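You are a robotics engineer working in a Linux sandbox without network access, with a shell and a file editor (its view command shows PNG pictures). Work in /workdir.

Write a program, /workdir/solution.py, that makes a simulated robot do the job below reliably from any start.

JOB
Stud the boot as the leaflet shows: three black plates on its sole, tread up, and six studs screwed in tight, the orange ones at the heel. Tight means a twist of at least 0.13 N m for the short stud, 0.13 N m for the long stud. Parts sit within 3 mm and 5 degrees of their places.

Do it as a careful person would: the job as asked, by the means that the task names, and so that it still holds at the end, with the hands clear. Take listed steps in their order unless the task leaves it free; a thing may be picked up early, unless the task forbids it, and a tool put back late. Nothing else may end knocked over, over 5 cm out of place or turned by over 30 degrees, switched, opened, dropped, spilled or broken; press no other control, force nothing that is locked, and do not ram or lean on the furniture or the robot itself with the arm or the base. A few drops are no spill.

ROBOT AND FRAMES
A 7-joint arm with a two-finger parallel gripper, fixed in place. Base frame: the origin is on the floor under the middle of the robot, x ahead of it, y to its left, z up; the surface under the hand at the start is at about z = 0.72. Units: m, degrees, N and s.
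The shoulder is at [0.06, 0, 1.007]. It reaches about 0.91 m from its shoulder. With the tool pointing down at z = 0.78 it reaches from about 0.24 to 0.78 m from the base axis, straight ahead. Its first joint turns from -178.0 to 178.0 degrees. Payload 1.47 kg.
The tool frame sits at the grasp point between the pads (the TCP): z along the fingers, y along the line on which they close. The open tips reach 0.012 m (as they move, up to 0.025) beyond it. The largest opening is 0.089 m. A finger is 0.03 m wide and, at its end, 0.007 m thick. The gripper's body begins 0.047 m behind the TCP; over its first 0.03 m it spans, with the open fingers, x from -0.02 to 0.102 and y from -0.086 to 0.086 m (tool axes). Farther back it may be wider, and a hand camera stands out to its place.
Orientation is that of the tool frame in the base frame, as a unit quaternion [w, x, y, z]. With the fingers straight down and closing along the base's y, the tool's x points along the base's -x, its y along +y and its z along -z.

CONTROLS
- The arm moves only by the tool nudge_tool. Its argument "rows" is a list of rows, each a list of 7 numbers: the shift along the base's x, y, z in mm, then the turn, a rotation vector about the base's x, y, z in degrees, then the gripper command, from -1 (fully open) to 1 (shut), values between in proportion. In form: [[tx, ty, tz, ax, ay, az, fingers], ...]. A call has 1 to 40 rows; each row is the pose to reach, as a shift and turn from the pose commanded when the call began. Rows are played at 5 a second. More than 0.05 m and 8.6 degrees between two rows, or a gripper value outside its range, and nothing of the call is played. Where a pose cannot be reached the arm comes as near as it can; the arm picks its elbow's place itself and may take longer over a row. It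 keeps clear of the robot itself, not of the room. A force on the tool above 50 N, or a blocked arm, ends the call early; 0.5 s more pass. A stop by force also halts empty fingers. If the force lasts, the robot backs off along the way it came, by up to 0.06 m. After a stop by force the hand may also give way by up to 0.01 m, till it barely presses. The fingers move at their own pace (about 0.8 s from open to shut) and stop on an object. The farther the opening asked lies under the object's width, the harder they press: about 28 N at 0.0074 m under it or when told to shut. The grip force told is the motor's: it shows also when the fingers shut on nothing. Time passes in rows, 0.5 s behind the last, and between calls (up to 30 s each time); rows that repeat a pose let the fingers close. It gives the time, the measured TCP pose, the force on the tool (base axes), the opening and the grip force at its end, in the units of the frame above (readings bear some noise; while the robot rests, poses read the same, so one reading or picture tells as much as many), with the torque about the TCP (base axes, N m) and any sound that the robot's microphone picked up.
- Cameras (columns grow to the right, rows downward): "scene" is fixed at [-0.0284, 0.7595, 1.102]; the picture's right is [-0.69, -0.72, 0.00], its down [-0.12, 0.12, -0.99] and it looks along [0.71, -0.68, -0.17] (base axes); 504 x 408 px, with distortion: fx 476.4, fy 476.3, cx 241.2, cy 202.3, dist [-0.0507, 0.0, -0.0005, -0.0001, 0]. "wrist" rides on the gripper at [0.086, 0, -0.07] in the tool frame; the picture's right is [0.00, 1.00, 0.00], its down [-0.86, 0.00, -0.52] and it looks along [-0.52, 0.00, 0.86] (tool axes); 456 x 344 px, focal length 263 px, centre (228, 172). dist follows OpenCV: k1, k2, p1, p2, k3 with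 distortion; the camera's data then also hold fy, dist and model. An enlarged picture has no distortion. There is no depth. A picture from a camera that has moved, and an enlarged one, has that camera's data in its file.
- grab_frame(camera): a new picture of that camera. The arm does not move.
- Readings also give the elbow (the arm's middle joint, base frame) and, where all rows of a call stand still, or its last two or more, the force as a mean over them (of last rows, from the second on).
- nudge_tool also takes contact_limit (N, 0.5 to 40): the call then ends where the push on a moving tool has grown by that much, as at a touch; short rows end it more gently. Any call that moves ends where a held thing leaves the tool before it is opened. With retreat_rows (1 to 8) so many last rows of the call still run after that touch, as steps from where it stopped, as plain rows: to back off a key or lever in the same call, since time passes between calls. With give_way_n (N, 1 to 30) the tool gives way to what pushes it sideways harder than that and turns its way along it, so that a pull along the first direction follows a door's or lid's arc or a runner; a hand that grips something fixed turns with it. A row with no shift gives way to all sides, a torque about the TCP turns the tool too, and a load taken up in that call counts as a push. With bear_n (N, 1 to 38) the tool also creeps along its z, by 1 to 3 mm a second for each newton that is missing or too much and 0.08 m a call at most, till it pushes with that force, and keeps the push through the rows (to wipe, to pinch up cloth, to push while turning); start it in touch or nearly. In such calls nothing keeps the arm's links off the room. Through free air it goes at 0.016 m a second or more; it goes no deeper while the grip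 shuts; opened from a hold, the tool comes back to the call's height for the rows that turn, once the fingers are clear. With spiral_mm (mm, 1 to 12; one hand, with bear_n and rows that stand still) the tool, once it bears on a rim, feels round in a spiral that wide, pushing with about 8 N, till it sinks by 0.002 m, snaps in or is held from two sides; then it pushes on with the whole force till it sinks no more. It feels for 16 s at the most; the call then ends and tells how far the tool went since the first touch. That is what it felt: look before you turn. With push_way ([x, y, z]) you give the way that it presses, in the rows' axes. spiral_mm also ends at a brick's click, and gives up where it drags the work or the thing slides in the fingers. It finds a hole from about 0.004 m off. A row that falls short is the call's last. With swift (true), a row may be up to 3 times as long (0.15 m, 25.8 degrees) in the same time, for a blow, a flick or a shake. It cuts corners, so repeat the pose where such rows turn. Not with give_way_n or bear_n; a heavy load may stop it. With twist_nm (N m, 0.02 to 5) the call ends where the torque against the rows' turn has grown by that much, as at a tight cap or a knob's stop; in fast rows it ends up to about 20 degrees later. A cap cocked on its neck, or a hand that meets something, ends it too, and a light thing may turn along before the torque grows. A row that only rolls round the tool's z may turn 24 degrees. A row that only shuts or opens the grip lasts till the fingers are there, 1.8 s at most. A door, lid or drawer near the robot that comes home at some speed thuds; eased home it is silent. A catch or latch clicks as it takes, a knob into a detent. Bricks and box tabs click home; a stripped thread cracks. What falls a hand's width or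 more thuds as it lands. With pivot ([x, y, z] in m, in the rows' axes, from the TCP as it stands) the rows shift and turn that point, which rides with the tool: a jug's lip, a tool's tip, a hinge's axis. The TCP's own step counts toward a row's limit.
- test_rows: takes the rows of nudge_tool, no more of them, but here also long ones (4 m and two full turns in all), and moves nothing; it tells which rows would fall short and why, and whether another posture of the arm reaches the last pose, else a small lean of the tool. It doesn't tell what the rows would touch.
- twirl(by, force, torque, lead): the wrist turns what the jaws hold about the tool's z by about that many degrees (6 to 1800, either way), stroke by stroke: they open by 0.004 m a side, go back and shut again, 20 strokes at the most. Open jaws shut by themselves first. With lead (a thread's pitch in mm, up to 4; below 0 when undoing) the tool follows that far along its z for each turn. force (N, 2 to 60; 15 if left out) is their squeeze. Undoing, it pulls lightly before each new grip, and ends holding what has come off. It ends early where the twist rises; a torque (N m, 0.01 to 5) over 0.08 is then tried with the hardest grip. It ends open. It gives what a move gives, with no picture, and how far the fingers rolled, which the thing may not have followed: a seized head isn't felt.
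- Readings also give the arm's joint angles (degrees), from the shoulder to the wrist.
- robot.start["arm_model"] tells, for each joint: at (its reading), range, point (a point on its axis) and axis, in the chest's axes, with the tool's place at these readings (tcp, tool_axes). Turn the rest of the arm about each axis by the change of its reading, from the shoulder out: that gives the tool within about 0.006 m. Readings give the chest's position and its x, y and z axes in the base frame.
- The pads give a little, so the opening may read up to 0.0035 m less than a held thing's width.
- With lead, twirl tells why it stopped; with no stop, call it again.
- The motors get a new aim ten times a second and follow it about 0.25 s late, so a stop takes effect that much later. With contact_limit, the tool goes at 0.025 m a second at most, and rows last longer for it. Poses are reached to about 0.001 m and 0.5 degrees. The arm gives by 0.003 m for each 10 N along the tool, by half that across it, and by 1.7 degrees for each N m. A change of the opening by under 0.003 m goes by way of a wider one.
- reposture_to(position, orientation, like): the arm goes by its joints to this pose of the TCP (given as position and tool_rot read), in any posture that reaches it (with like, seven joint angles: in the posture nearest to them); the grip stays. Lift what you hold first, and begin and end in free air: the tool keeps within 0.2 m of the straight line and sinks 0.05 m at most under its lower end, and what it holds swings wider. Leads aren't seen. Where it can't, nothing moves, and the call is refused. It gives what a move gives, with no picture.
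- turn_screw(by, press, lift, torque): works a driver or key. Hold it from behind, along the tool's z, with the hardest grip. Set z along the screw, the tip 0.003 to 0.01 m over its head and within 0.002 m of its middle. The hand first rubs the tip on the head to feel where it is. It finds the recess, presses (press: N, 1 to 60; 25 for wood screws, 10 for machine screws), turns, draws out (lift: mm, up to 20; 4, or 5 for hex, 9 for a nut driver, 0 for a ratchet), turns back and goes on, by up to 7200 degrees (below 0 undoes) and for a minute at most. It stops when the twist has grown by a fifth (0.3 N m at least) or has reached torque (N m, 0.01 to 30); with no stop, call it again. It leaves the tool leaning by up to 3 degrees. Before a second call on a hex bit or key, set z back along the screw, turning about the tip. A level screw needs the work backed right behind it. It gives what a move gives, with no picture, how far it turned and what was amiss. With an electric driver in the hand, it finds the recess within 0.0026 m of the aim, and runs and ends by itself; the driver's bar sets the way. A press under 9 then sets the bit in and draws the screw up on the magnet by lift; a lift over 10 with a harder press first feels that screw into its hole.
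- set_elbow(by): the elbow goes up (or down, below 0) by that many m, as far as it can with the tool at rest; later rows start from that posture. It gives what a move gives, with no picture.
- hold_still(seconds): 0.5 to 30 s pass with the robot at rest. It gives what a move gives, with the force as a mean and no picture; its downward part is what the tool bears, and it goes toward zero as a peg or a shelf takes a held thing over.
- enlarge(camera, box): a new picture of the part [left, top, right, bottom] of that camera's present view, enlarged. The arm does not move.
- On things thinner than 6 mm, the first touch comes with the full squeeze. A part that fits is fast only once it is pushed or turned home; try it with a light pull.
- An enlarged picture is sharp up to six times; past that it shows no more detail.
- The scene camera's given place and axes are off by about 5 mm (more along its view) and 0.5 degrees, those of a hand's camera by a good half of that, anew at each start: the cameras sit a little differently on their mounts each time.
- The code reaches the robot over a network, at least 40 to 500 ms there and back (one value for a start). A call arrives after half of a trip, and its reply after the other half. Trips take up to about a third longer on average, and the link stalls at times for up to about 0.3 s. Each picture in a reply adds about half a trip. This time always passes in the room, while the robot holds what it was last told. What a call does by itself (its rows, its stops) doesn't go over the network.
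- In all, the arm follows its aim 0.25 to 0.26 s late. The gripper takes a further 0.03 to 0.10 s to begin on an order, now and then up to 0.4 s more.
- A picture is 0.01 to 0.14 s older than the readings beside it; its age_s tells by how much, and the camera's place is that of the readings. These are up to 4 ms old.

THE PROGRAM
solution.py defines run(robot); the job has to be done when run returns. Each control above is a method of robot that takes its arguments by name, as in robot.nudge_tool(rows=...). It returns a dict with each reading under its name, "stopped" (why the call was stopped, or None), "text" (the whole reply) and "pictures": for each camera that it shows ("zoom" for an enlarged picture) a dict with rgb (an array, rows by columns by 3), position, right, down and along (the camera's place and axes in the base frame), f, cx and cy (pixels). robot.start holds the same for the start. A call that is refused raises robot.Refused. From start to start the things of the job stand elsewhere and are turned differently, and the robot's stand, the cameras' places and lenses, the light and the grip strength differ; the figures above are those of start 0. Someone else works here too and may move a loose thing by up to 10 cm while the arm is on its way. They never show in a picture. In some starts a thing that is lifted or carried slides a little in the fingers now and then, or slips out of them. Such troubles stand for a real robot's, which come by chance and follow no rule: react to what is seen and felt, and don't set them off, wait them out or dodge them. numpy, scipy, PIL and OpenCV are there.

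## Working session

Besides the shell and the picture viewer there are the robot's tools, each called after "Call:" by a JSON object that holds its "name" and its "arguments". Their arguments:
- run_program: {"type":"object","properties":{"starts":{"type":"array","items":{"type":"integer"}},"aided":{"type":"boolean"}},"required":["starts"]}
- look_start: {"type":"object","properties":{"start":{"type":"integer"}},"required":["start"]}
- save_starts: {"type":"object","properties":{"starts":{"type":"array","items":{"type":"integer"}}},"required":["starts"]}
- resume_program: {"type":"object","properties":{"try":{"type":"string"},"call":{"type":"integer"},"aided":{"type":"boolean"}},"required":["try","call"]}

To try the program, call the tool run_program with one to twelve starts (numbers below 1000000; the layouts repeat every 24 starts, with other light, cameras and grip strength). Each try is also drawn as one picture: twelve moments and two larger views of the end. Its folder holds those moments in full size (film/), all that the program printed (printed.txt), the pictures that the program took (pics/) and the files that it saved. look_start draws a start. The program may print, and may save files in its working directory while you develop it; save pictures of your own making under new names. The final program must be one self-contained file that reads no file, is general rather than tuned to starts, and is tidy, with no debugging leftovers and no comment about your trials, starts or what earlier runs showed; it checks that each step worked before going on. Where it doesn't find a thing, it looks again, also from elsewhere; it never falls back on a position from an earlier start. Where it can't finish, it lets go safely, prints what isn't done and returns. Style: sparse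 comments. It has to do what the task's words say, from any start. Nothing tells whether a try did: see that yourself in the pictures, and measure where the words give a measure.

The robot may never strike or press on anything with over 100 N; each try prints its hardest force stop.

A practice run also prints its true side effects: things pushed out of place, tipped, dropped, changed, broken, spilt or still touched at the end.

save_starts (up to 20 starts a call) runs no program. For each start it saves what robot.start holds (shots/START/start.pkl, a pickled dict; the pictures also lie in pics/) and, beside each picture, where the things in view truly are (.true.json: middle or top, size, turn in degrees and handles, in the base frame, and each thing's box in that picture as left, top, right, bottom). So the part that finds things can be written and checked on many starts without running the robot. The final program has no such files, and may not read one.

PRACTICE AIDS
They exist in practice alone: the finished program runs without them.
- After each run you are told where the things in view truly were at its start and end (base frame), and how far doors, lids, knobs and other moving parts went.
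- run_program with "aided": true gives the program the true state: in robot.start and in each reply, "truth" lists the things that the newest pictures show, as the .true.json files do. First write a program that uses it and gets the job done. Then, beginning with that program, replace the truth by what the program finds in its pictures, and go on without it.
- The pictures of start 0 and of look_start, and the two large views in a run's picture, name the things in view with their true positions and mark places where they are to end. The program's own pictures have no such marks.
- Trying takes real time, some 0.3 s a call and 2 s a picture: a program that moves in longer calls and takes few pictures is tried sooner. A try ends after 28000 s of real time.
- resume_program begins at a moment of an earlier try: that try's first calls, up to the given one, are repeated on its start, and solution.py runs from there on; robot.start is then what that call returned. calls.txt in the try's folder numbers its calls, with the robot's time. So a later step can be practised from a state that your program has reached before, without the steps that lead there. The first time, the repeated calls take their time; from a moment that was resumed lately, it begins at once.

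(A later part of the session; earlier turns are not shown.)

View /workdir/pics/g_scene.png

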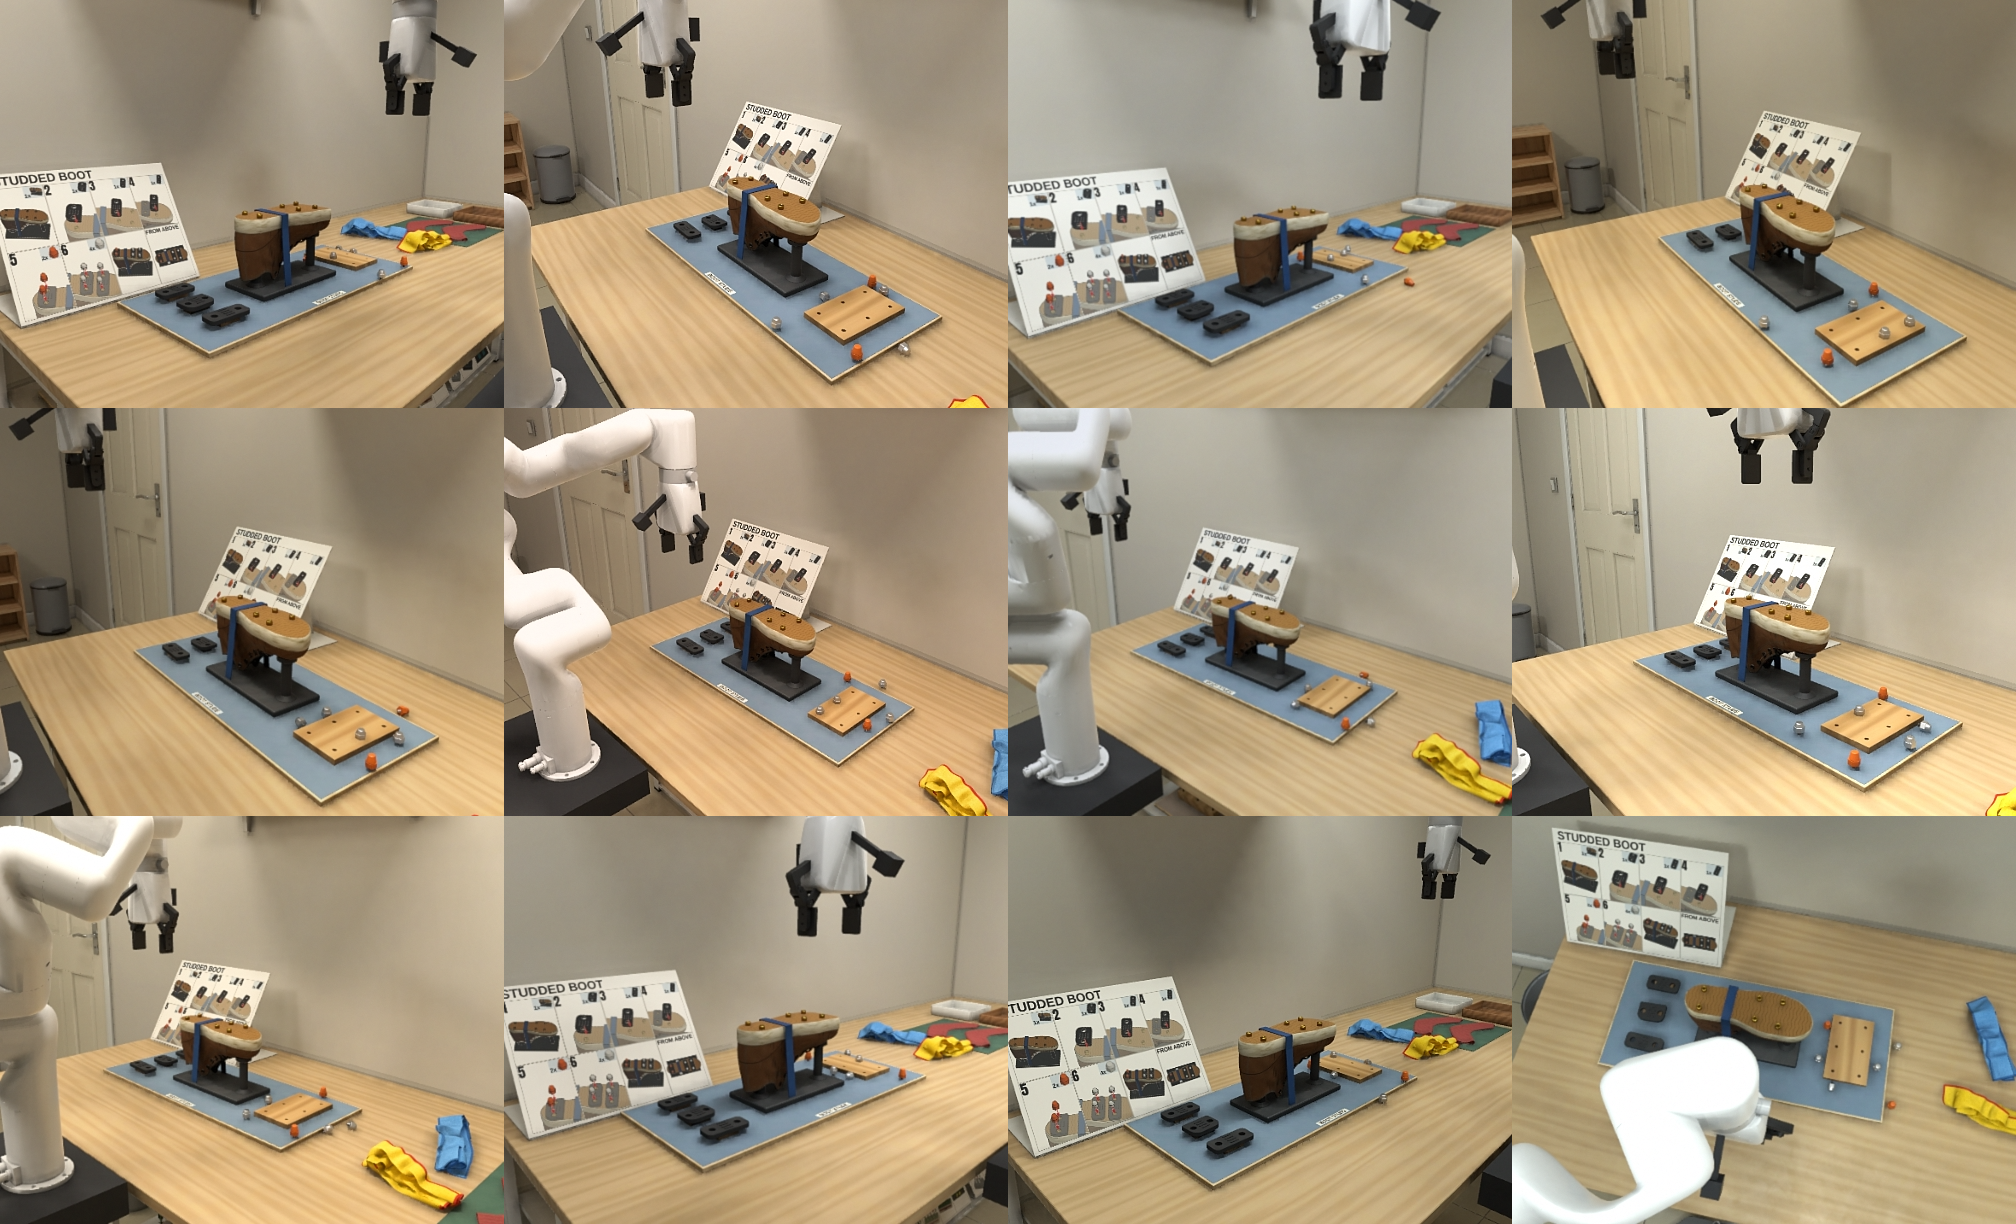

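View /workdir/pics/g_wrist.png

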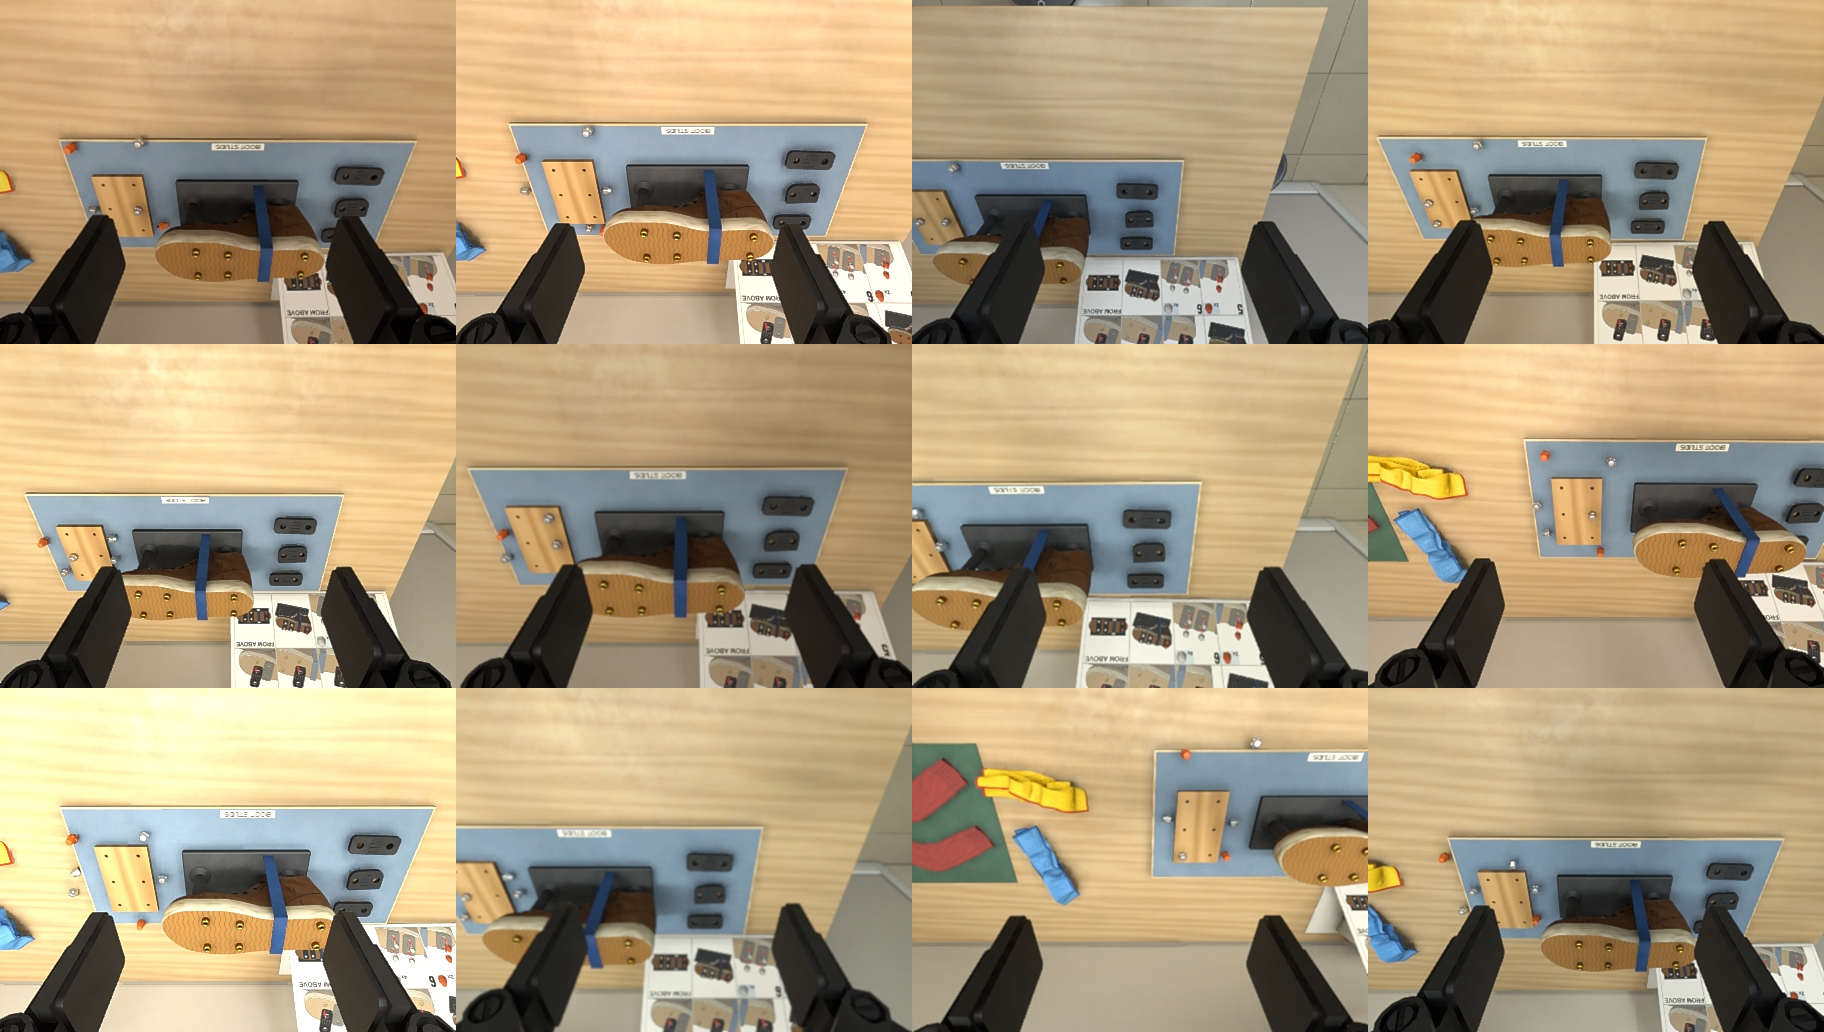

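Call:
{"name": "save_starts", "arguments": {"starts": [12,13,14,15,16,17,18,19,20,21,22,23]}}

```text
shots/12: start.pkl, pics/000_scene.true.json, pics/000_wrist.true.json
shots/13: start.pkl, pics/000_scene.true.json, pics/000_wrist.true.json
shots/14: start.pkl, pics/000_scene.true.json, pics/000_wrist.true.json
shots/15: start.pkl, pics/000_scene.true.json, pics/000_wrist.true.json
shots/16: start.pkl, pics/000_scene.true.json, pics/000_wrist.true.json
shots/17: start.pkl, pics/000_scene.true.json, pics/000_wrist.true.json
shots/18: start.pkl, pics/000_scene.true.json, pics/000_wrist.true.json
shots/19: start.pkl, pics/000_scene.true.json, pics/000_wrist.true.json
shots/20: start.pkl, pics/000_scene.true.json, pics/000_wrist.true.json
shots/21: start.pkl, pics/000_scene.true.json, pics/000_wrist.true.json
shots/22: start.pkl, pics/000_scene.true.json, pics/000_wrist.true.json
shots/23: start.pkl, pics/000_scene.true.json, pics/000_wrist.true.json
```

```bash
cd /workdir; python3 -c "
import pickle, numpy as np, cv2, json
for s in range(24):
    d=pickle.load(open(f'shots/{s}/start.pkl','rb'))
    seen={}
    for c in ['scene','wrist']:
      for t in json.load(open(f'shots/{s}/pics/000_{c}.true.json'))['things']:
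        seen[(t['name'],tuple(t['centre']))]=t
    toe=[t for t in seen.values() if t['name']=='toe plate']
    o=np.array(toe[0]['centre'])-[-0.075,0.24,0] if toe else None
    if o is None:
        print(s,'no toe'); continue
    o[2]=0
    print(s,d['position'],'boot',o[:2].round(3), [ (t['name'][:4],t['yaw'],t['tilt']) for t in seen.values() if 'stud' not in t['name']])
    print('    ',' | '.join('%s %d %d %d y%d t%d'%(t['name'][0],*((np.array(t['centre'])-o)*1000).round(),t['yaw'],t['tilt']) for t in seen.values() if t['name'].endswith('stud')))
"
cat > solution.py <<'EOF'
import numpy as np, cv2, pickle
def save(name, r):
    for c,p in r['pictures'].items():
        cv2.imwrite(f'{name}_{c}.png', p['rgb'][...,::-1])
def run(robot):
    for i,b in enumerate([[0,160,100,250],[80,155,180,245],[0,240,100,330],[90,225,205,310],[140,270,260,335],[320,235,420,290],[225,190,340,250]]):
        r=robot.enlarge(camera='scene',box=b)
        save(f'z{i}',r)
    print(r['text'])
    print({k:(v if k!='rgb' else v.shape) for k,v in r['pictures']['zoom'].items()})
EOF
```

```text
0 [0.388, -0.0505, 1.1183] boot [ 0.655 -0.03 ] [('toe ', -2.0, 0), ('heel', 3.0, 0), ('ball', 0.0, 0), ('boot', -90.0, 0)]
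     s -143 -184 742 y7 t0 | s 12 -210 748 y-73 t0 | s 17 -309 739 y170 t90 | s 63 -308 739 y10 t90 | l -133 -312 745 y-147 t0 | l 62 -165 740 y178 t103
1 [0.3755, 0.111, 1.1288] boot [0.605 0.12 ] [('toe ', -2.0, 0), ('heel', 3.0, 0), ('ball', 0.0, 0), ('boot', -90.0, 0)]
     s -132 -188 742 y13 t0 | s 1 -173 739 y79 t90 | s 11 -354 728 y173 t90 | s 108 -229 742 y102 t0 | l -78 -328 745 y87 t0 | l 112 -195 745 y64 t0
2 [0.3318, 0.3667, 1.1509] boot [0.655 0.12 ] [('toe ', -2.0, 0), ('heel', 3.0, 0), ('ball', 0.0, 0)]
     s -130 -146 742 y123 t0 | s 12 -210 748 y-73 t0 | s 12 -272 748 y-56 t0 | s 38 -331 742 y-37 t0 | l -194 -239 729 y86 t103 | l 86 -176 745 y71 t0
3 [0.3289, 0.3307, 1.1604] boot [0.605 0.22 ] [('toe ', -2.0, 0), ('heel', 3.0, 0), ('ball', 0.0, 0)]
     s -132 -129 742 y53 t0 | s 35 -174 742 y-57 t0 | s 12 -272 748 y-56 t0 | s 74 -272 748 y-39 t0 | l -104 -263 745 y-83 t0 | l 106 -157 745 y38 t0
4 [0.3014, 0.1087, 1.16] boot [0.605 0.02 ] [('toe ', -2.0, 0), ('heel', 3.0, 0), ('ball', 0.0, 0)]
     s -36 -174 739 y-98 t90 | s 23 -179 742 y56 t0 | s 12 -272 748 y-56 t0 | s 64 -312 742 y28 t0 | l -29 -331 745 y-45 t0 | l 167 -243 729 y172 t103
5 [0.3813, 0.0202, 1.1039] boot [ 0.605 -0.03 ] [('toe ', -2.0, 0), ('heel', 3.0, 0), ('ball', 0.0, 0), ('boot', -90.0, 0)]
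     s -50 -210 748 y-90 t0 | s 12 -210 748 y-73 t0 | s 51 -330 742 y2 t0 | s 174 -229 731 y-29 t0 | l -11 -313 745 y-144 t0 | l 117 -161 745 y-84 t0
6 [0.3521, 0.2516, 1.104] boot [0.605 0.02 ] [('toe ', -2.0, 0), ('heel', 3.0, 0), ('ball', 0.0, 0), ('boot', -90.0, 0)]
     s -86 -199 739 y79 t90 | s -11 -180 742 y161 t0 | s -23 -357 728 y-69 t90 | s 103 -283 742 y-3 t0 | l -88 -333 745 y-96 t0 | l 164 -234 729 y84 t103
7 [0.4132, -0.2323, 1.1537] boot [ 0.605 -0.03 ] [('toe ', -2.0, 0), ('heel', 3.0, 0), ('ball', 0.0, 0), ('boot', -90.0, 0)]
     s -105 -174 742 y105 t0 | s 12 -210 748 y-73 t0 | s -9 -326 742 y76 t0 | s 62 -310 739 y-170 t90 | l -117 -299 745 y110 t0 | l 113 -191 745 y142 t0
8 [0.383, 0.0823, 1.1164] boot [0.605 0.12 ] [('toe ', -2.0, 0), ('heel', 3.0, 0), ('ball', 0.0, 0), ('boot', -90.0, 0)]
     s -93 -191 742 y-45 t0 | s 3 -169 742 y-37 t0 | s -3 -349 729 y44 t46 | s 50 -373 729 y65 t111 | l -87 -326 745 y-1 t0 | l 130 -235 745 y-82 t0
9 [0.3461, 0.4066, 1.1089] boot [0.605 0.22 ] [('toe ', -2.0, 0), ('heel', 3.0, 0), ('ball', 0.0, 0), ('boot', -90.0, 0)]
     s -37 -172 739 y-20 t90 | s 6 -162 742 y-86 t0 | s 12 -272 748 y-56 t0 | s 75 -305 742 y28 t0 | l -122 -265 745 y96 t0 | l 124 -199 745 y24 t0
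10 [0.4672, -0.1447, 1.1873] boot [0.605 0.22 ] [('toe ', -2.0, 0), ('heel', 3.0, 0), ('ball', 0.0, 0)]
     s -156 -156 731 y-49 t0 | s -3 -172 739 y9 t90 | s -13 -308 739 y170 t90 | s 74 -272 748 y-39 t0 | l -139 -283 745 y121 t0 | l 75 -175 745 y125 t0
11 [0.3635, -0.0694, 1.1327] boot [ 0.655 -0.03 ] [('toe ', -2.0, 0), ('heel', 3.0, 0), ('ball', 0.0, 0), ('boot', -90.0, 0)]
     s -87 -213 739 y89 t90 | s -27 -172 742 y-5 t0 | s -20 -311 742 y62 t0 | s 47 -356 731 y-122 t0 | l -100 -356 734 y-101 t0 | l 61 -180 745 y-15 t0
12 [0.4663, 0.2603, 1.1586] boot [0.605 0.12 ] [('toe ', -2.0, 0), ('heel', 3.0, 0), ('ball', 0.0, 0), ('boot', -90.0, 0)]
     s -140 -253 742 y-136 t0 | s 10 -170 742 y88 t0 | s -44 -309 739 y97 t90 | s 104 -316 742 y85 t0 | l -104 -307 745 y-33 t0 | l 54 -167 740 y95 t103
13 [0.3909, 0.0225, 1.1083] boot [0.605 0.02 ] [('toe ', -2.0, 0), ('heel', 3.0, 0), ('ball', 0.0, 0), ('boot', -90.0, 0)]
     s -87 -232 739 y-92 t90 | s 12 -210 748 y-73 t0 | s 67 -369 731 y34 t0 | s 131 -352 731 y-51 t0 | l -9 -405 729 y11 t103 | l 199 -177 729 y100 t103
14 [0.389, -0.0454, 1.1779] boot [0.605 0.22 ] [('toe ', -2.0, 0), ('heel', 3.0, 0)]
     s -83 -218 742 y-94 t0 | s 42 -173 739 y169 t90 | s 27 -375 731 y89 t180 | s 134 -332 742 y129 t0 | l -43 -359 734 y-139 t0 | l 127 -208 745 y-113 t0
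15 [0.3721, 0.0678, 1.1408] boot [ 0.605 -0.03 ] [('toe ', -2.0, 0), ('heel', 3.0, 0), ('ball', 0.0, 0), ('boot', -90.0, 0)]
     s -107 -195 742 y157 t0 | s -51 -178 742 y-16 t0 | s 11 -397 729 y174 t45 | s 45 -375 731 y29 t180 | l -140 -238 745 y-12 t0 | l 74 -210 750 y-5 t0
16 [0.3892, -0.0702, 1.1295] boot [0.605 0.22 ] [('toe ', -2.0, 0), ('heel', 3.0, 0)]
     s -86 -225 742 y17 t0 | s 16 -181 742 y156 t0 | s 33 -310 739 y161 t90 | s 144 -339 742 y117 t0 | l -56 -316 740 y-165 t103 | l 173 -171 729 y153 t103
17 [0.4617, -0.1757, 1.0884] boot [0.605 0.02 ] [('toe ', -2.0, 0), ('heel', 3.0, 0), ('ball', 0.0, 0), ('boot', -90.0, 0)]
     s -28 -174 739 y-11 t90 | s 12 -210 748 y-73 t0 | s 12 -272 748 y-56 t0 | s 116 -289 742 y-69 t0 | l -35 -304 745 y35 t0 | l 142 -130 745 y-64 t0
18 [0.4533, 0.0937, 1.1266] boot [0.605 0.22 ] [('toe ', -2.0, 0), ('heel', 3.0, 0), ('ball', 0.0, 0), ('boot', -90.0, 0)]
     s -99 -218 742 y72 t0 | s 11 -173 739 y99 t90 | s -1 -366 731 y-78 t0 | s 126 -324 742 y-74 t0 | l -54 -381 734 y168 t180 | l 77 -181 745 y156 t0
19 [0.4062, 0.3015, 1.082] boot [0.605 0.22 ] [('toe ', -2.0, 0), ('heel', 3.0, 0), ('ball', 0.0, 0), ('boot', -90.0, 0)]
     s -50 -210 748 y-90 t0 | s 12 -176 742 y-167 t0 | s 50 -308 739 y12 t90 | s 172 -282 731 y35 t0 | l -13 -350 734 y-149 t0 | l 142 -160 745 y141 t0
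20 [0.4752, 0.243, 1.1422] boot [0.605 0.02 ] [('toe ', -2.0, 0), ('heel', 3.0, 0), ('ball', 0.0, 0), ('boot', -90.0, 0)]
     s -125 -226 742 y159 t0 | s -29 -172 739 y179 t90 | s -17 -336 742 y-58 t0 | s 114 -247 742 y148 t0 | l -89 -350 734 y92 t0 | l 87 -176 745 y-54 t0
21 [0.3734, 0.1181, 1.0956] boot [0.605 0.02 ] [('toe ', -2.0, 0), ('heel', 3.0, 0), ('ball', 0.0, 0), ('boot', -90.0, 0)]
     s -157 -239 731 y43 t0 | s 12 -210 748 y-73 t0 | s 18 -301 742 y-20 t0 | s 44 -369 731 y89 t0 | l -50 -329 745 y4 t0 | l 74 -210 750 y-5 t0
22 [0.416, -0.2488, 1.1782] boot [0.605 0.02 ] [('toe ', -2.0, 0), ('heel', 3.0, 0), ('ball', 0.0, 0)]
     s -64 -170 742 y-83 t0 | s 12 -210 748 y-73 t0 | s 4 -310 742 y-70 t0 | s 84 -313 742 y63 t0 | l -61 -317 740 y88 t103 | l 161 -196 734 y-108 t0
23 [0.3949, -0.1212, 1.1794] boot [ 0.605 -0.08 ] [('toe ', -2.0, 0), ('heel', 3.0, 0), ('ball', 0.0, 0), ('boot', -90.0, 0)]
     s -160 -229 728 y-75 t90 | s -9 -173 739 y-81 t90 | s -11 -334 742 y40 t0 | s 53 -313 742 y49 t0 | l -100 -356 734 y26 t0 | l 63 -170 745 y115 t0
```

Call:
{"name": "run_program", "arguments": {"starts": [0], "aided": true}}

```text
start 0: the program ran to its end; ended at 3 s after 7 calls; force stops 0; side effects: none; picture: runs/003_start0/film.png
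truly, at the start (base frame, m): toe plate middle [0.58, 0.21, 0.746], turned -2.0 degrees; heel plate middle [0.66, 0.216, 0.746], turned 3.0 degrees; ball plate middle [0.74, 0.208, 0.746], turned 0.0 degrees; short stud middle [0.512, -0.214, 0.742], turned 7.0 degrees; short stud middle [0.667, -0.24, 0.748], turned -73.0 degrees; short stud middle [0.672, -0.339, 0.739], turned 170.0 degrees; short stud middle [0.718, -0.338, 0.739], turned 10.0 degrees; long stud middle [0.522, -0.342, 0.745], turned -147.0 degrees; long stud middle [0.717, -0.195, 0.74], turned 178.0 degrees; boot on its last middle [0.655, -0.03, 0.818], turned -90.0 degrees
truly, at the end (base frame, m): toe plate middle [0.58, 0.21, 0.746], turned -2.0 degrees; heel plate middle [0.66, 0.216, 0.746], turned 3.0 degrees; ball plate middle [0.74, 0.208, 0.746], turned 0.0 degrees; short stud middle [0.512, -0.214, 0.742], turned 7.0 degrees; short stud middle [0.667, -0.24, 0.748], turned -73.0 degrees; short stud middle [0.672, -0.339, 0.739], turned 170.0 degrees; short stud middle [0.718, -0.338, 0.739], turned 10.0 degrees; long stud middle [0.522, -0.342, 0.745], turned -147.0 degrees; long stud middle [0.717, -0.195, 0.74], turned 178.0 degrees; boot on its last middle [0.655, -0.03, 0.818], turned -90.0 degrees
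4.37 times; it has an f, cx and cy of its own
{'position': array([-0.0284,  0.7595,  1.102 ]), 'right': array([-0.6925, -0.7214,  0.    ]), 'down': array([-0.1199,  0.1151, -0.9861]), 'along': array([ 0.7114, -0.6829, -0.1662]), 'f': 2083.0, 'cx': 70.6, 'cy': 126.4, 'age_s': 0.059, 'rgb': (408, 504, 3)}
```

```bash
cd /workdir; ls runs/003_start0 runs/003_start0/*/; cd runs/003_start0; cat calls.txt; python3 -c "
import cv2,numpy as np,glob
fs=sorted(glob.glob('**/z?_zoom.png',recursive=True))
ims=[cv2.imread(f) for f in fs]; print([i.shape for i in ims])
ims=[cv2.resize(i,(504,408)) for i in ims]; ims.append(ims[0]*0)
cv2.imwrite('/workdir/pics/a.png',np.vstack([np.hstack(ims[:4]),np.hstack(ims[4:])]))"
```

```text
runs/003_start0:
calls.txt
film
film.png
pics
printed.txt
solution.py
z0_zoom.png
z1_zoom.png
z2_zoom.png
z3_zoom.png
z4_zoom.png
z5_zoom.png
z6_zoom.png

runs/003_start0/film/:
00_0s.png
01_0s.png
02_0s.png
03_0s.png
04_0s.png
05_0s.png
06_3s.png
07_3s.png
08_3s.png
09_3s.png
10_3s.png
11_3s.png

runs/003_start0/pics/:
000_scene.json
000_scene.png
000_wrist.json
000_wrist.png
001_zoom.json
001_zoom.png
002_zoom.json
002_zoom.png
003_zoom.json
003_zoom.png
004_zoom.json
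004_zoom.png
005_zoom.json
005_zoom.png
006_zoom.json
006_zoom.png
007_zoom.json
007_zoom.png
1 0.2 s enlarge
2 0.6 s enlarge
3 1.1 s enlarge
4 1.5 s enlarge
5 2.0 s enlarge
6 2.4 s enlarge
7 2.9 s enlarge
[(408, 504, 3), (408, 504, 3), (408, 504, 3), (408, 504, 3), (408, 504, 3), (408, 504, 3), (408, 504, 3)]
```

View /workdir/pics/a.png

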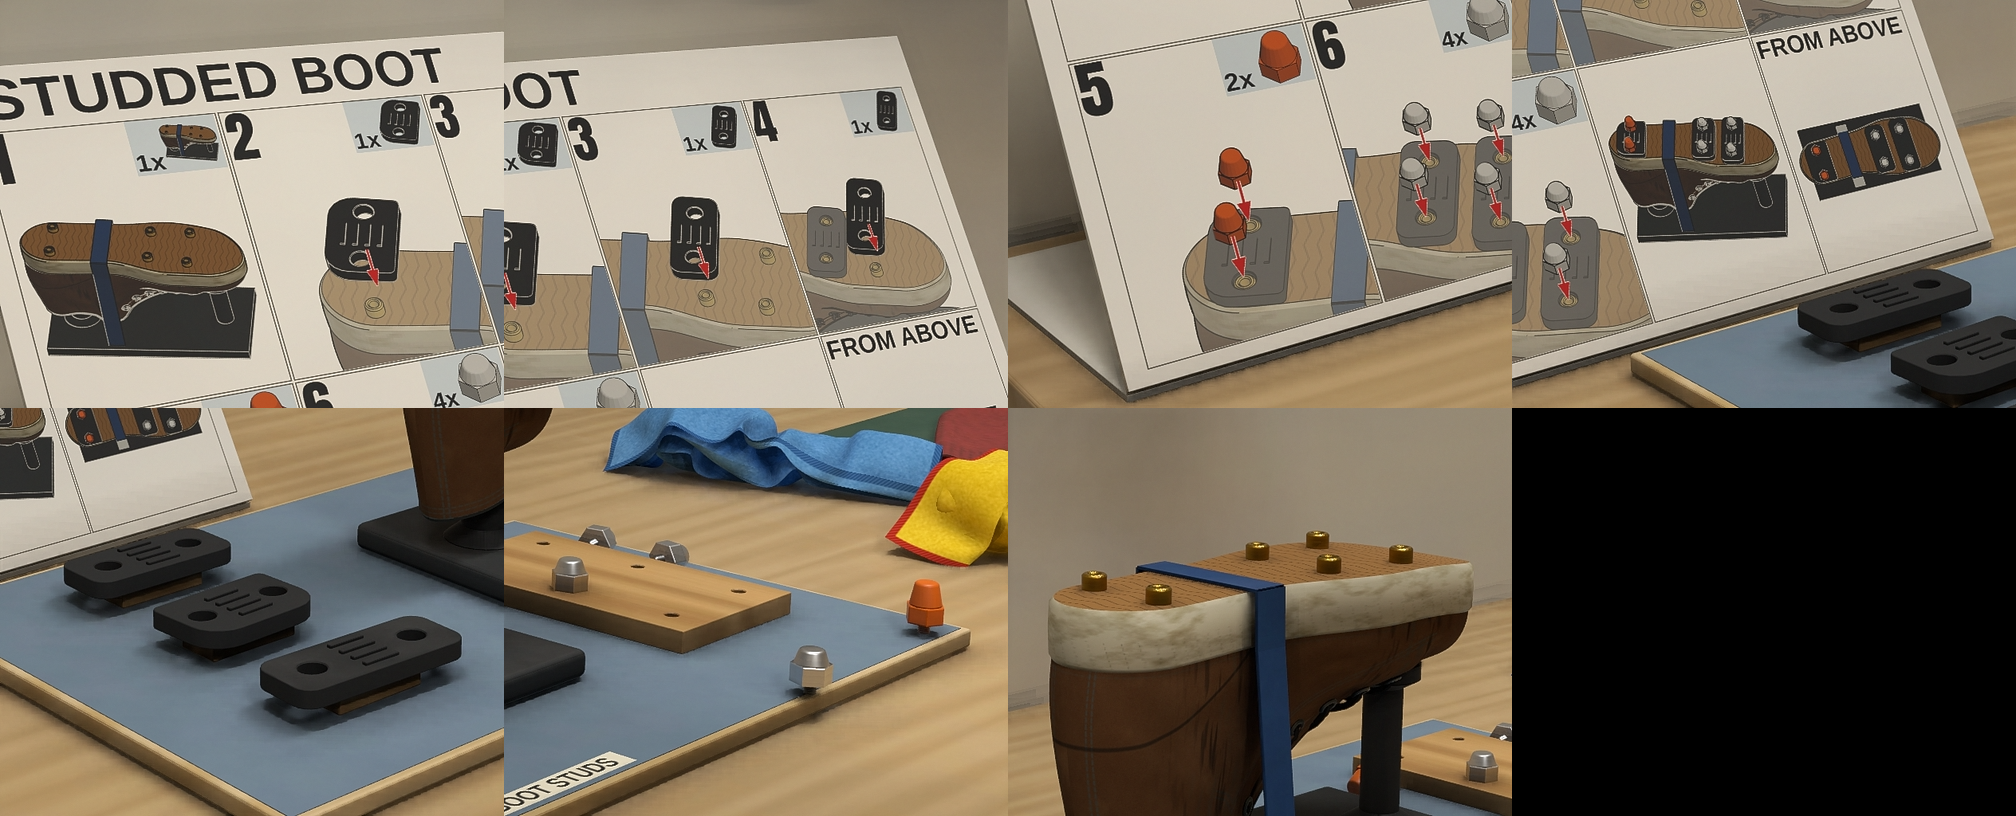

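```bash
mkdir -p /workdir/dev; cd /workdir; cat > dev/base.py <<'EOF'
import numpy as np, cv2, pickle, time
from scipy.spatial.transform import Rotation as Rot
np.set_printoptions(precision=4, suppress=True, linewidth=200)
DOWN = np.array([[-1., 0, 0], [0, 1, 0], [0, 0, -1]])
def rv(v): return Rot.from_rotvec(np.radians(v)).as_matrix()
def rz(a): return rv([0, 0, a])
def qmat(q): return Rot.from_quat([q[1], q[2], q[3], q[0]]).as_matrix()
def matq(R):
    q = Rot.from_matrix(R).as_quat(); return [q[3], q[0], q[1], q[2]]
def gcmd(w): return float(np.clip(1 - 2 * w / 0.089, -1, 1))
class Arm:
    def __init__(s, robot):
        s.r = robot; s.g = -1.0; s.take(robot.start); s.n = 0; s.log = []
    def take(s, r):
        s.last = r; s.p = np.array(r['position'], float); s.R = qmat(r['tool_rot']); return r
    def rows(s, p, R, g=None, step=0.04, astep=7.5):
        d = np.array(p) - s.p; w = Rot.from_matrix(R @ s.R.T).as_rotvec(degrees=True)
        n = int(max(1, np.ceil(np.linalg.norm(d) / step), np.ceil(np.linalg.norm(w) / astep)))
        g = s.g if g is None else g
        return [[*(d * 1000 * k / n), *(w * k / n), g] for k in range(1, n + 1)]
    def nudge(s, rows, **k):
        rows = [[float(x) for x in r] for r in rows]
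        s.g = rows[-1][6]
        return s.take(s.r.nudge_tool(rows=rows, **k))
    def go(s, p, R=None, g=None, step=0.04, astep=7.5, **k):
        R = s.R if R is None else R
        rows = s.rows(p, R, g, step, astep)
        r = s.nudge(rows, **k)
        e = (s.p - p) * 1000; a = Rot.from_matrix(s.R @ R.T).as_rotvec(degrees=True)
        if r['stopped'] or np.linalg.norm(e) > 1.5: print('go', np.round(p, 4), 'err', e.round(1), a.round(1), r['stopped'])
        return r
    def grip(s, g, n=1): return s.nudge([[0, 0, 0, 0, 0, 0, g]] * n)
    def save(s, name, pic):
        cv2.imwrite(f'{name}.png', pic['rgb'][..., ::-1])
        pickle.dump(dict(pic=pic, p=s.p, R=s.R, truth=s.last.get('truth'), w=s.last.get('gripper_width')), open(f'{name}.pkl', 'wb'))
        return pic
    def snap(s, name, cam='wrist'):
        r = s.r.grab_frame(camera=cam); s.rep = r
        return s.save(name, r['pictures'][cam])
    def zoom(s, name, pic, P, k=4, cam='wrist'):
        u, v = proj(pic, P); H, W = pic['rgb'].shape[:2]
        w, h = W / k, H / k
        l = int(np.clip(u - w / 2, 0, W - w)); t = int(np.clip(v - h / 2, 0, H - h))
        r = s.r.enlarge(camera=cam, box=[l, t, int(l + w), int(t + h)]); s.rep = r
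        return s.save(name, r['pictures']['zoom'])
def proj(pic, P):
    d = np.asarray(P) - pic['position']
    z = d @ pic['along']
    return np.stack([pic['cx'] + pic['f'] * (d @ pic['right']) / z, pic['cy'] + pic['f'] * (d @ pic['down']) / z], -1)
CAMP = np.array([0.086, 0, -0.07]); CAMA = np.array([-0.516, 0, 0.8566])
def view_pose(P, R, dist, up=0.0):
    a = Rot.from_rotvec([0, np.radians(up), 0]).apply(CAMA)
    return np.array(P) - R @ (CAMP + a * dist)
EOF
cat > dev/e1.py <<'EOF'
def run(robot):
    A = Arm(robot)
    t=time.time()
    Rv = rv([0,31,0])@DOWN
    print(Rv@CAMA)
    r = A.go([0.45,-0.03,1.1], DOWN)
    print(r.keys(), r['text'], r['pictures'].keys() if 'pictures' in r else None, time.time()-t)
    for i,P in enumerate([[0.655,-0.09,0.9],[0.655,0.04,0.9]]):
        A.go(view_pose(P, DOWN, 0.2), DOWN)
        pic=A.snap(f'boot{i}')
        print(A.rep['text'], A.rep.keys())
        A.zoom(f'bootz{i}',pic,P,2)
        print(A.rep['text'], A.rep.keys())
    A.go([0.55,0.21,1.05],DOWN)
    for i,P in enumerate([[0.58,0.21,0.751],[0.66,0.216,0.751],[0.74,0.208,0.751]]):
        A.go(view_pose(P, DOWN, 0.2), DOWN)
        pic=A.snap(f'pl{i}')
        A.zoom(f'plz{i}',pic,P,2.8)
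    A.go([0.5,0.21,1.05],DOWN)
    A.go([0.5,-0.25,1.05],DOWN)
    for i,P in enumerate([[0.512,-0.214,0.742],[0.522,-0.342,0.745],[0.667,-0.24,0.748],[0.672,-0.339,0.739],[0.718,-0.338,0.739],[0.717,-0.195,0.74]]):
        A.go(view_pose(P, DOWN, 0.17)+[0,-0.03*(i in(2,5)),0], DOWN)
        pic=A.snap(f'st{i}')
        A.zoom(f'stz{i}',pic,P,6)
    print(A.rep.get('truth'))
    print(time.time()-t)
EOF
cat dev/base.py dev/e1.py > solution.py
cat > dev/grid.py <<'EOF'
import sys,cv2,numpy as np,glob
n=int(sys.argv[1]); sc=float(sys.argv[2])
fs=[f for a in sys.argv[3:] for f in sorted(glob.glob(a))]
ims=[]
for f in fs:
    i=cv2.imread(f); i=cv2.resize(i,None,fx=sc,fy=sc,interpolation=cv2.INTER_AREA if sc<1 else cv2.INTER_CUBIC)
    cv2.putText(i,f.split('/')[-1][:-4],(3,14),0,0.45,(0,0,255),1); ims.append(i)
h=max(i.shape[0] for i in ims); w=max(i.shape[1] for i in ims)
ims=[cv2.copyMakeBorder(i,0,h-i.shape[0],0,w-i.shape[1],0) for i in ims]
while len(ims)%n: ims.append(ims[0]*0)
cv2.imwrite('/workdir/pics/a.png',np.vstack([np.hstack(ims[i:i+n]) for i in range(0,len(ims),n)]))
EOF
```

```text
(no output)
```

Call:
{"name": "run_program", "arguments": {"starts": [0], "aided": true}}

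```text
start 0: the program ran to its end; ended at 38 s after 37 calls; force stops 0; side effects: none; picture: runs/004_start0/film.png
truly, at the start (base frame, m): toe plate middle [0.58, 0.21, 0.746], turned -2.0 degrees; heel plate middle [0.66, 0.216, 0.746], turned 3.0 degrees; ball plate middle [0.74, 0.208, 0.746], turned 0.0 degrees; short stud middle [0.512, -0.214, 0.742], turned 7.0 degrees; short stud middle [0.667, -0.24, 0.748], turned -73.0 degrees; short stud middle [0.672, -0.339, 0.739], turned 170.0 degrees; short stud middle [0.718, -0.338, 0.739], turned 10.0 degrees; long stud middle [0.522, -0.342, 0.745], turned -147.0 degrees; long stud middle [0.717, -0.195, 0.74], turned 178.0 degrees; boot on its last middle [0.655, -0.03, 0.818], turned -90.0 degrees
truly, at the end (base frame, m): toe plate middle [0.58, 0.21, 0.746], turned -2.0 degrees; heel plate middle [0.66, 0.216, 0.746], turned 3.0 degrees; ball plate middle [0.74, 0.208, 0.746], turned 0.0 degrees; short stud middle [0.512, -0.214, 0.742], turned 7.0 degrees; short stud middle [0.667, -0.24, 0.748], turned -73.0 degrees; short stud middle [0.672, -0.339, 0.739], turned 170.0 degrees; short stud middle [0.718, -0.338, 0.739], turned 10.0 degrees; long stud middle [0.522, -0.342, 0.745], turned -147.0 degrees; long stud middle [0.717, -0.195, 0.74], turned 178.0 degrees; boot on its last middle [0.655, -0.03, 0.818], turned -90.0 degrees; boot stud work board middle [0.655, -0.03, 0.731], turned -90.0 degrees; shoe rack work board middle [0.79, -0.012, 0.509], turned -90.0 degrees; blue duster middle [0.771, -0.605, 0.74]; yellow duster middle [0.585, -0.598, 0.74]
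-1.6 -0.3] [-0.1  0.2  0.2] None
go [ 0.5203 -0.342   0.8206] err [-0.1  1.9 -0.8] [ 0.2 -0.5  0.2] None
go [ 0.6653 -0.27    0.8236] err [-1.2 -1.1 -0.8] [-0.1  0.   0.2] None
go [ 0.6703 -0.339   0.8146] err [-0.4 28.1  3.1] [-0.2  0.1  0. ] None
go [ 0.7163 -0.338   0.8146] err [-46.   25.7   3. ] [-0.2  0.2 -0.1] None
go [ 0.7153 -0.225   0.8156] err [-1.8  0.5 -0.6] [-0.1  0.1  0. ] None
[{'name': 'toe plate', 'centre': [0.58, 0.21, 0.746], 'size': [0.038, 0.092, 0.01], 'yaw': -2.0, 'tilt': 0, 'foot_top_z': [0.741, 0.751]}, {'name': 'heel plate', 'centre': [0.66, 0.216, 0.746], 'size': [0.046, 0.067, 0.01], 'yaw': 3.0, 'tilt': 0, 'foot_top_z': [0.741, 0.751]}, {'name': 'ball plate', 'centre': [0.74, 0.208, 0.746], 'size': [0.038, 0.082, 0.01], 'yaw': 0.0, 'tilt': 0, 'foot_top_z': [0.741, 0.751]}, {'name': 'short stud', 'centre': [0.512, -0.214, 0.742], 'size': [0.017, 0.02, 0.022], 'yaw': 7.0, 'tilt': 0, 'foot_top_z': [0.731, 0.753]}, {'name': 'short stud', 'centre': [0.667, -0.24, 0.748], 'size': [0.017, 0.02, 0.022], 'yaw': -73.0, 'tilt': 0, 'foot_top_z': [0.736, 0.759]}, {'name': 'short stud', 'centre': [0.672, -0.339, 0.739], 'size': [0.017, 0.02, 0.022], 'yaw': 170.0, 'tilt': 90, 'foot_top_z': [0.727, 0.752]}, {'name': 'short stud', 'centre': [0.718, -0.338, 0.739], 'size': [0.017, 0.02, 0.022], 'yaw': 10.0, 'tilt': 90, 'foot_top_z': [0.727, 0.752]}, {'name': 'long stud', 'centre': [0.522, -0.342, 0.745], 'size': [0.017, 0.02, 0.028], 'yaw': -147.0, 'tilt': 0, 'foot_top_z': [0.731, 0.758]}, {'name': 'long stud', 'centre': [0.717, -0.195, 0.74], 'size': [0.017, 0.02, 0.028], 'yaw': 178.0, 'tilt': 103, 'foot_top_z': [0.724, 0.755]}, {'name': 'boot on its last', 'centre': [0.655, -0.03, 0.818], 'size': [0.28, 0.12, 0.174], 'yaw': -90.0, 'tilt': 0, 'foot_top_z': [0.731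, 0.905]}, {'name': 'boot stud work board', 'centre': [0.655, -0.03, 0.731], 'size': [0.68, 0.29, 0.023], 'yaw': -90.0, 'tilt': 0, 'foot_top_z': [0.72, 0.743]}, {'name': 'shoe rack work board', 'centre': [0.79, -0.012, 0.509], 'size': [0.88, 0.335, 0.029], 'yaw': -90.0, 'tilt': 0, 'foot_top_z': [0.495, 0.524]}, {'name': 'blue duster', 'centre': [0.771, -0.605, 0.74], 'corners': [[0.662, -0.62, 0.733], [0.677, -0.675, 0.721], [0.878, -0.592, 0.738], [0.859, -0.548, 0.72]], 'top_z': 0.778}, {'name': 'yellow duster', 'centre': [0.585, -0.598, 0.74], 'corners': [[0.544, -0.696, 0.732], [0.595, -0.705, 0.737], [0.63, -0.502, 0.73], [0.593, -0.505, 0.72]], 'top_z': 0.778}]
44.197407960891724
```

```bash
cd /workdir/runs/004_start0; cut -c1-400 printed.txt | head -60; python3 /workdir/dev/grid.py 4 1 'boot*.png' 'pl0.png' 'plz*.png' 'stz*.png' st0.png st5.png
```

```text
[ 0.0011  0.     -1.    ]
go [ 0.45 -0.03  1.1 ] err [1.5 0.8 2. ] [0.  0.2 0. ] None
dict_keys(['stopped', 'text', 'time_s', 'position', 'tool_rot', 'ft_force', 'moment', 'gripper_width', 'grip_force', 'joint angles', 'elbow', "joints allow a turn about the tool's z of", 'chest position', 'chest axes', 'truth', 'pictures']) time_s: 1.1
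position: [0.4515, -0.0292, 1.102]
tool_rot: [-0.002, 0.0, 1.0, 0.0]
ft_force: [0.6, 0.5, -0.4]
moment: [-0.01, 0.03, 0.02]
gripper_width: 0.089
grip_force: 0.1
joint angles: [-86.9, -41.3, 55.4, 109.0, 33.1, 96.5, 144.6]
elbow: [0.0906, 0.1718, 1.248]
joints allow a turn about the tool's z of: [60.0, -350.0]
chest position: [-0.0, -0.0, 1.007]
chest axes: [[1.0, 0.0, -0.0001], [0.0, 1.0, 0.0], [0.0001, 0.0, 1.0]] dict_keys([]) 0.9493157863616943
taken dict_keys(['stopped', 'text', 'taken', 'truth', 'pictures'])
2.00 times; it has an f, cx and cy of its own dict_keys(['stopped', 'text', '2.00 times; it has an f, cx and cy of its own', 'truth', 'pictures'])
go [0.6378 0.04   1.0013] err [ 0.  -2.5 -0. ] [-0.1 -0.2 -0.1] None
taken dict_keys(['stopped', 'text', 'taken', 'truth', 'pictures'])
2.00 times; it has an f, cx and cy of its own dict_keys(['stopped', 'text', '2.00 times; it has an f, cx and cy of its own', 'truth', 'pictures'])
go [0.55 0.21 1.05] err [0.4 1.8 1.9] [-0.1 -0.3 -0.1] None
go [0.6428 0.216  0.8523] err [-0.8  1.8 -0.3] [0.1 0.3 0.1] None
go [0.7228 0.208  0.8523] err [ 0.2 -2.4 -1.5] [-0.2 -0.2 -0.1] None
go [0.5  0.21 1.05] err [-1.9  1.   2. ] [ 0.2 -0.1 -0.1] None
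go [ 0.5  -0.25  1.05] err [ 1.8 -1.6 -0.3] [-0.1  0.2  0.2] None
go [ 0.5203 -0.342   0.8206] err [-0.1  1.9 -0.8] [ 0.2 -0.5  0.2] None
go [ 0.6653 -0.27    0.8236] err [-1.2 -1.1 -0.8] [-0.1  0.   0.2] None
go [ 0.6703 -0.339   0.8146] err [-0.4 28.1  3.1] [-0.2  0.1  0. ] None
go [ 0.7163 -0.338   0.8146] err [-46.   25.7   3. ] [-0.2  0.2 -0.1] None
go [ 0.7153 -0.225   0.8156] err [-1.8  0.5 -0.6] [-0.1  0.1  0. ] None
[{'name': 'toe plate', 'centre': [0.58, 0.21, 0.746], 'size': [0.038, 0.092, 0.01], 'yaw': -2.0, 'tilt': 0, 'foot_top_z': [0.741, 0.751]}, {'name': 'heel plate', 'centre': [0.66, 0.216, 0.746], 'size': [0.046, 0.067, 0.01], 'yaw': 3.0, 'tilt': 0, 'foot_top_z': [0.741, 0.751]}, {'name': 'ball plate', 'centre': [0.74, 0.208, 0.746], 'size': [0.038, 0.082, 0.01], 'yaw': 0.0, 'tilt': 0, 'foot_top_z': 
44.197407960891724
```

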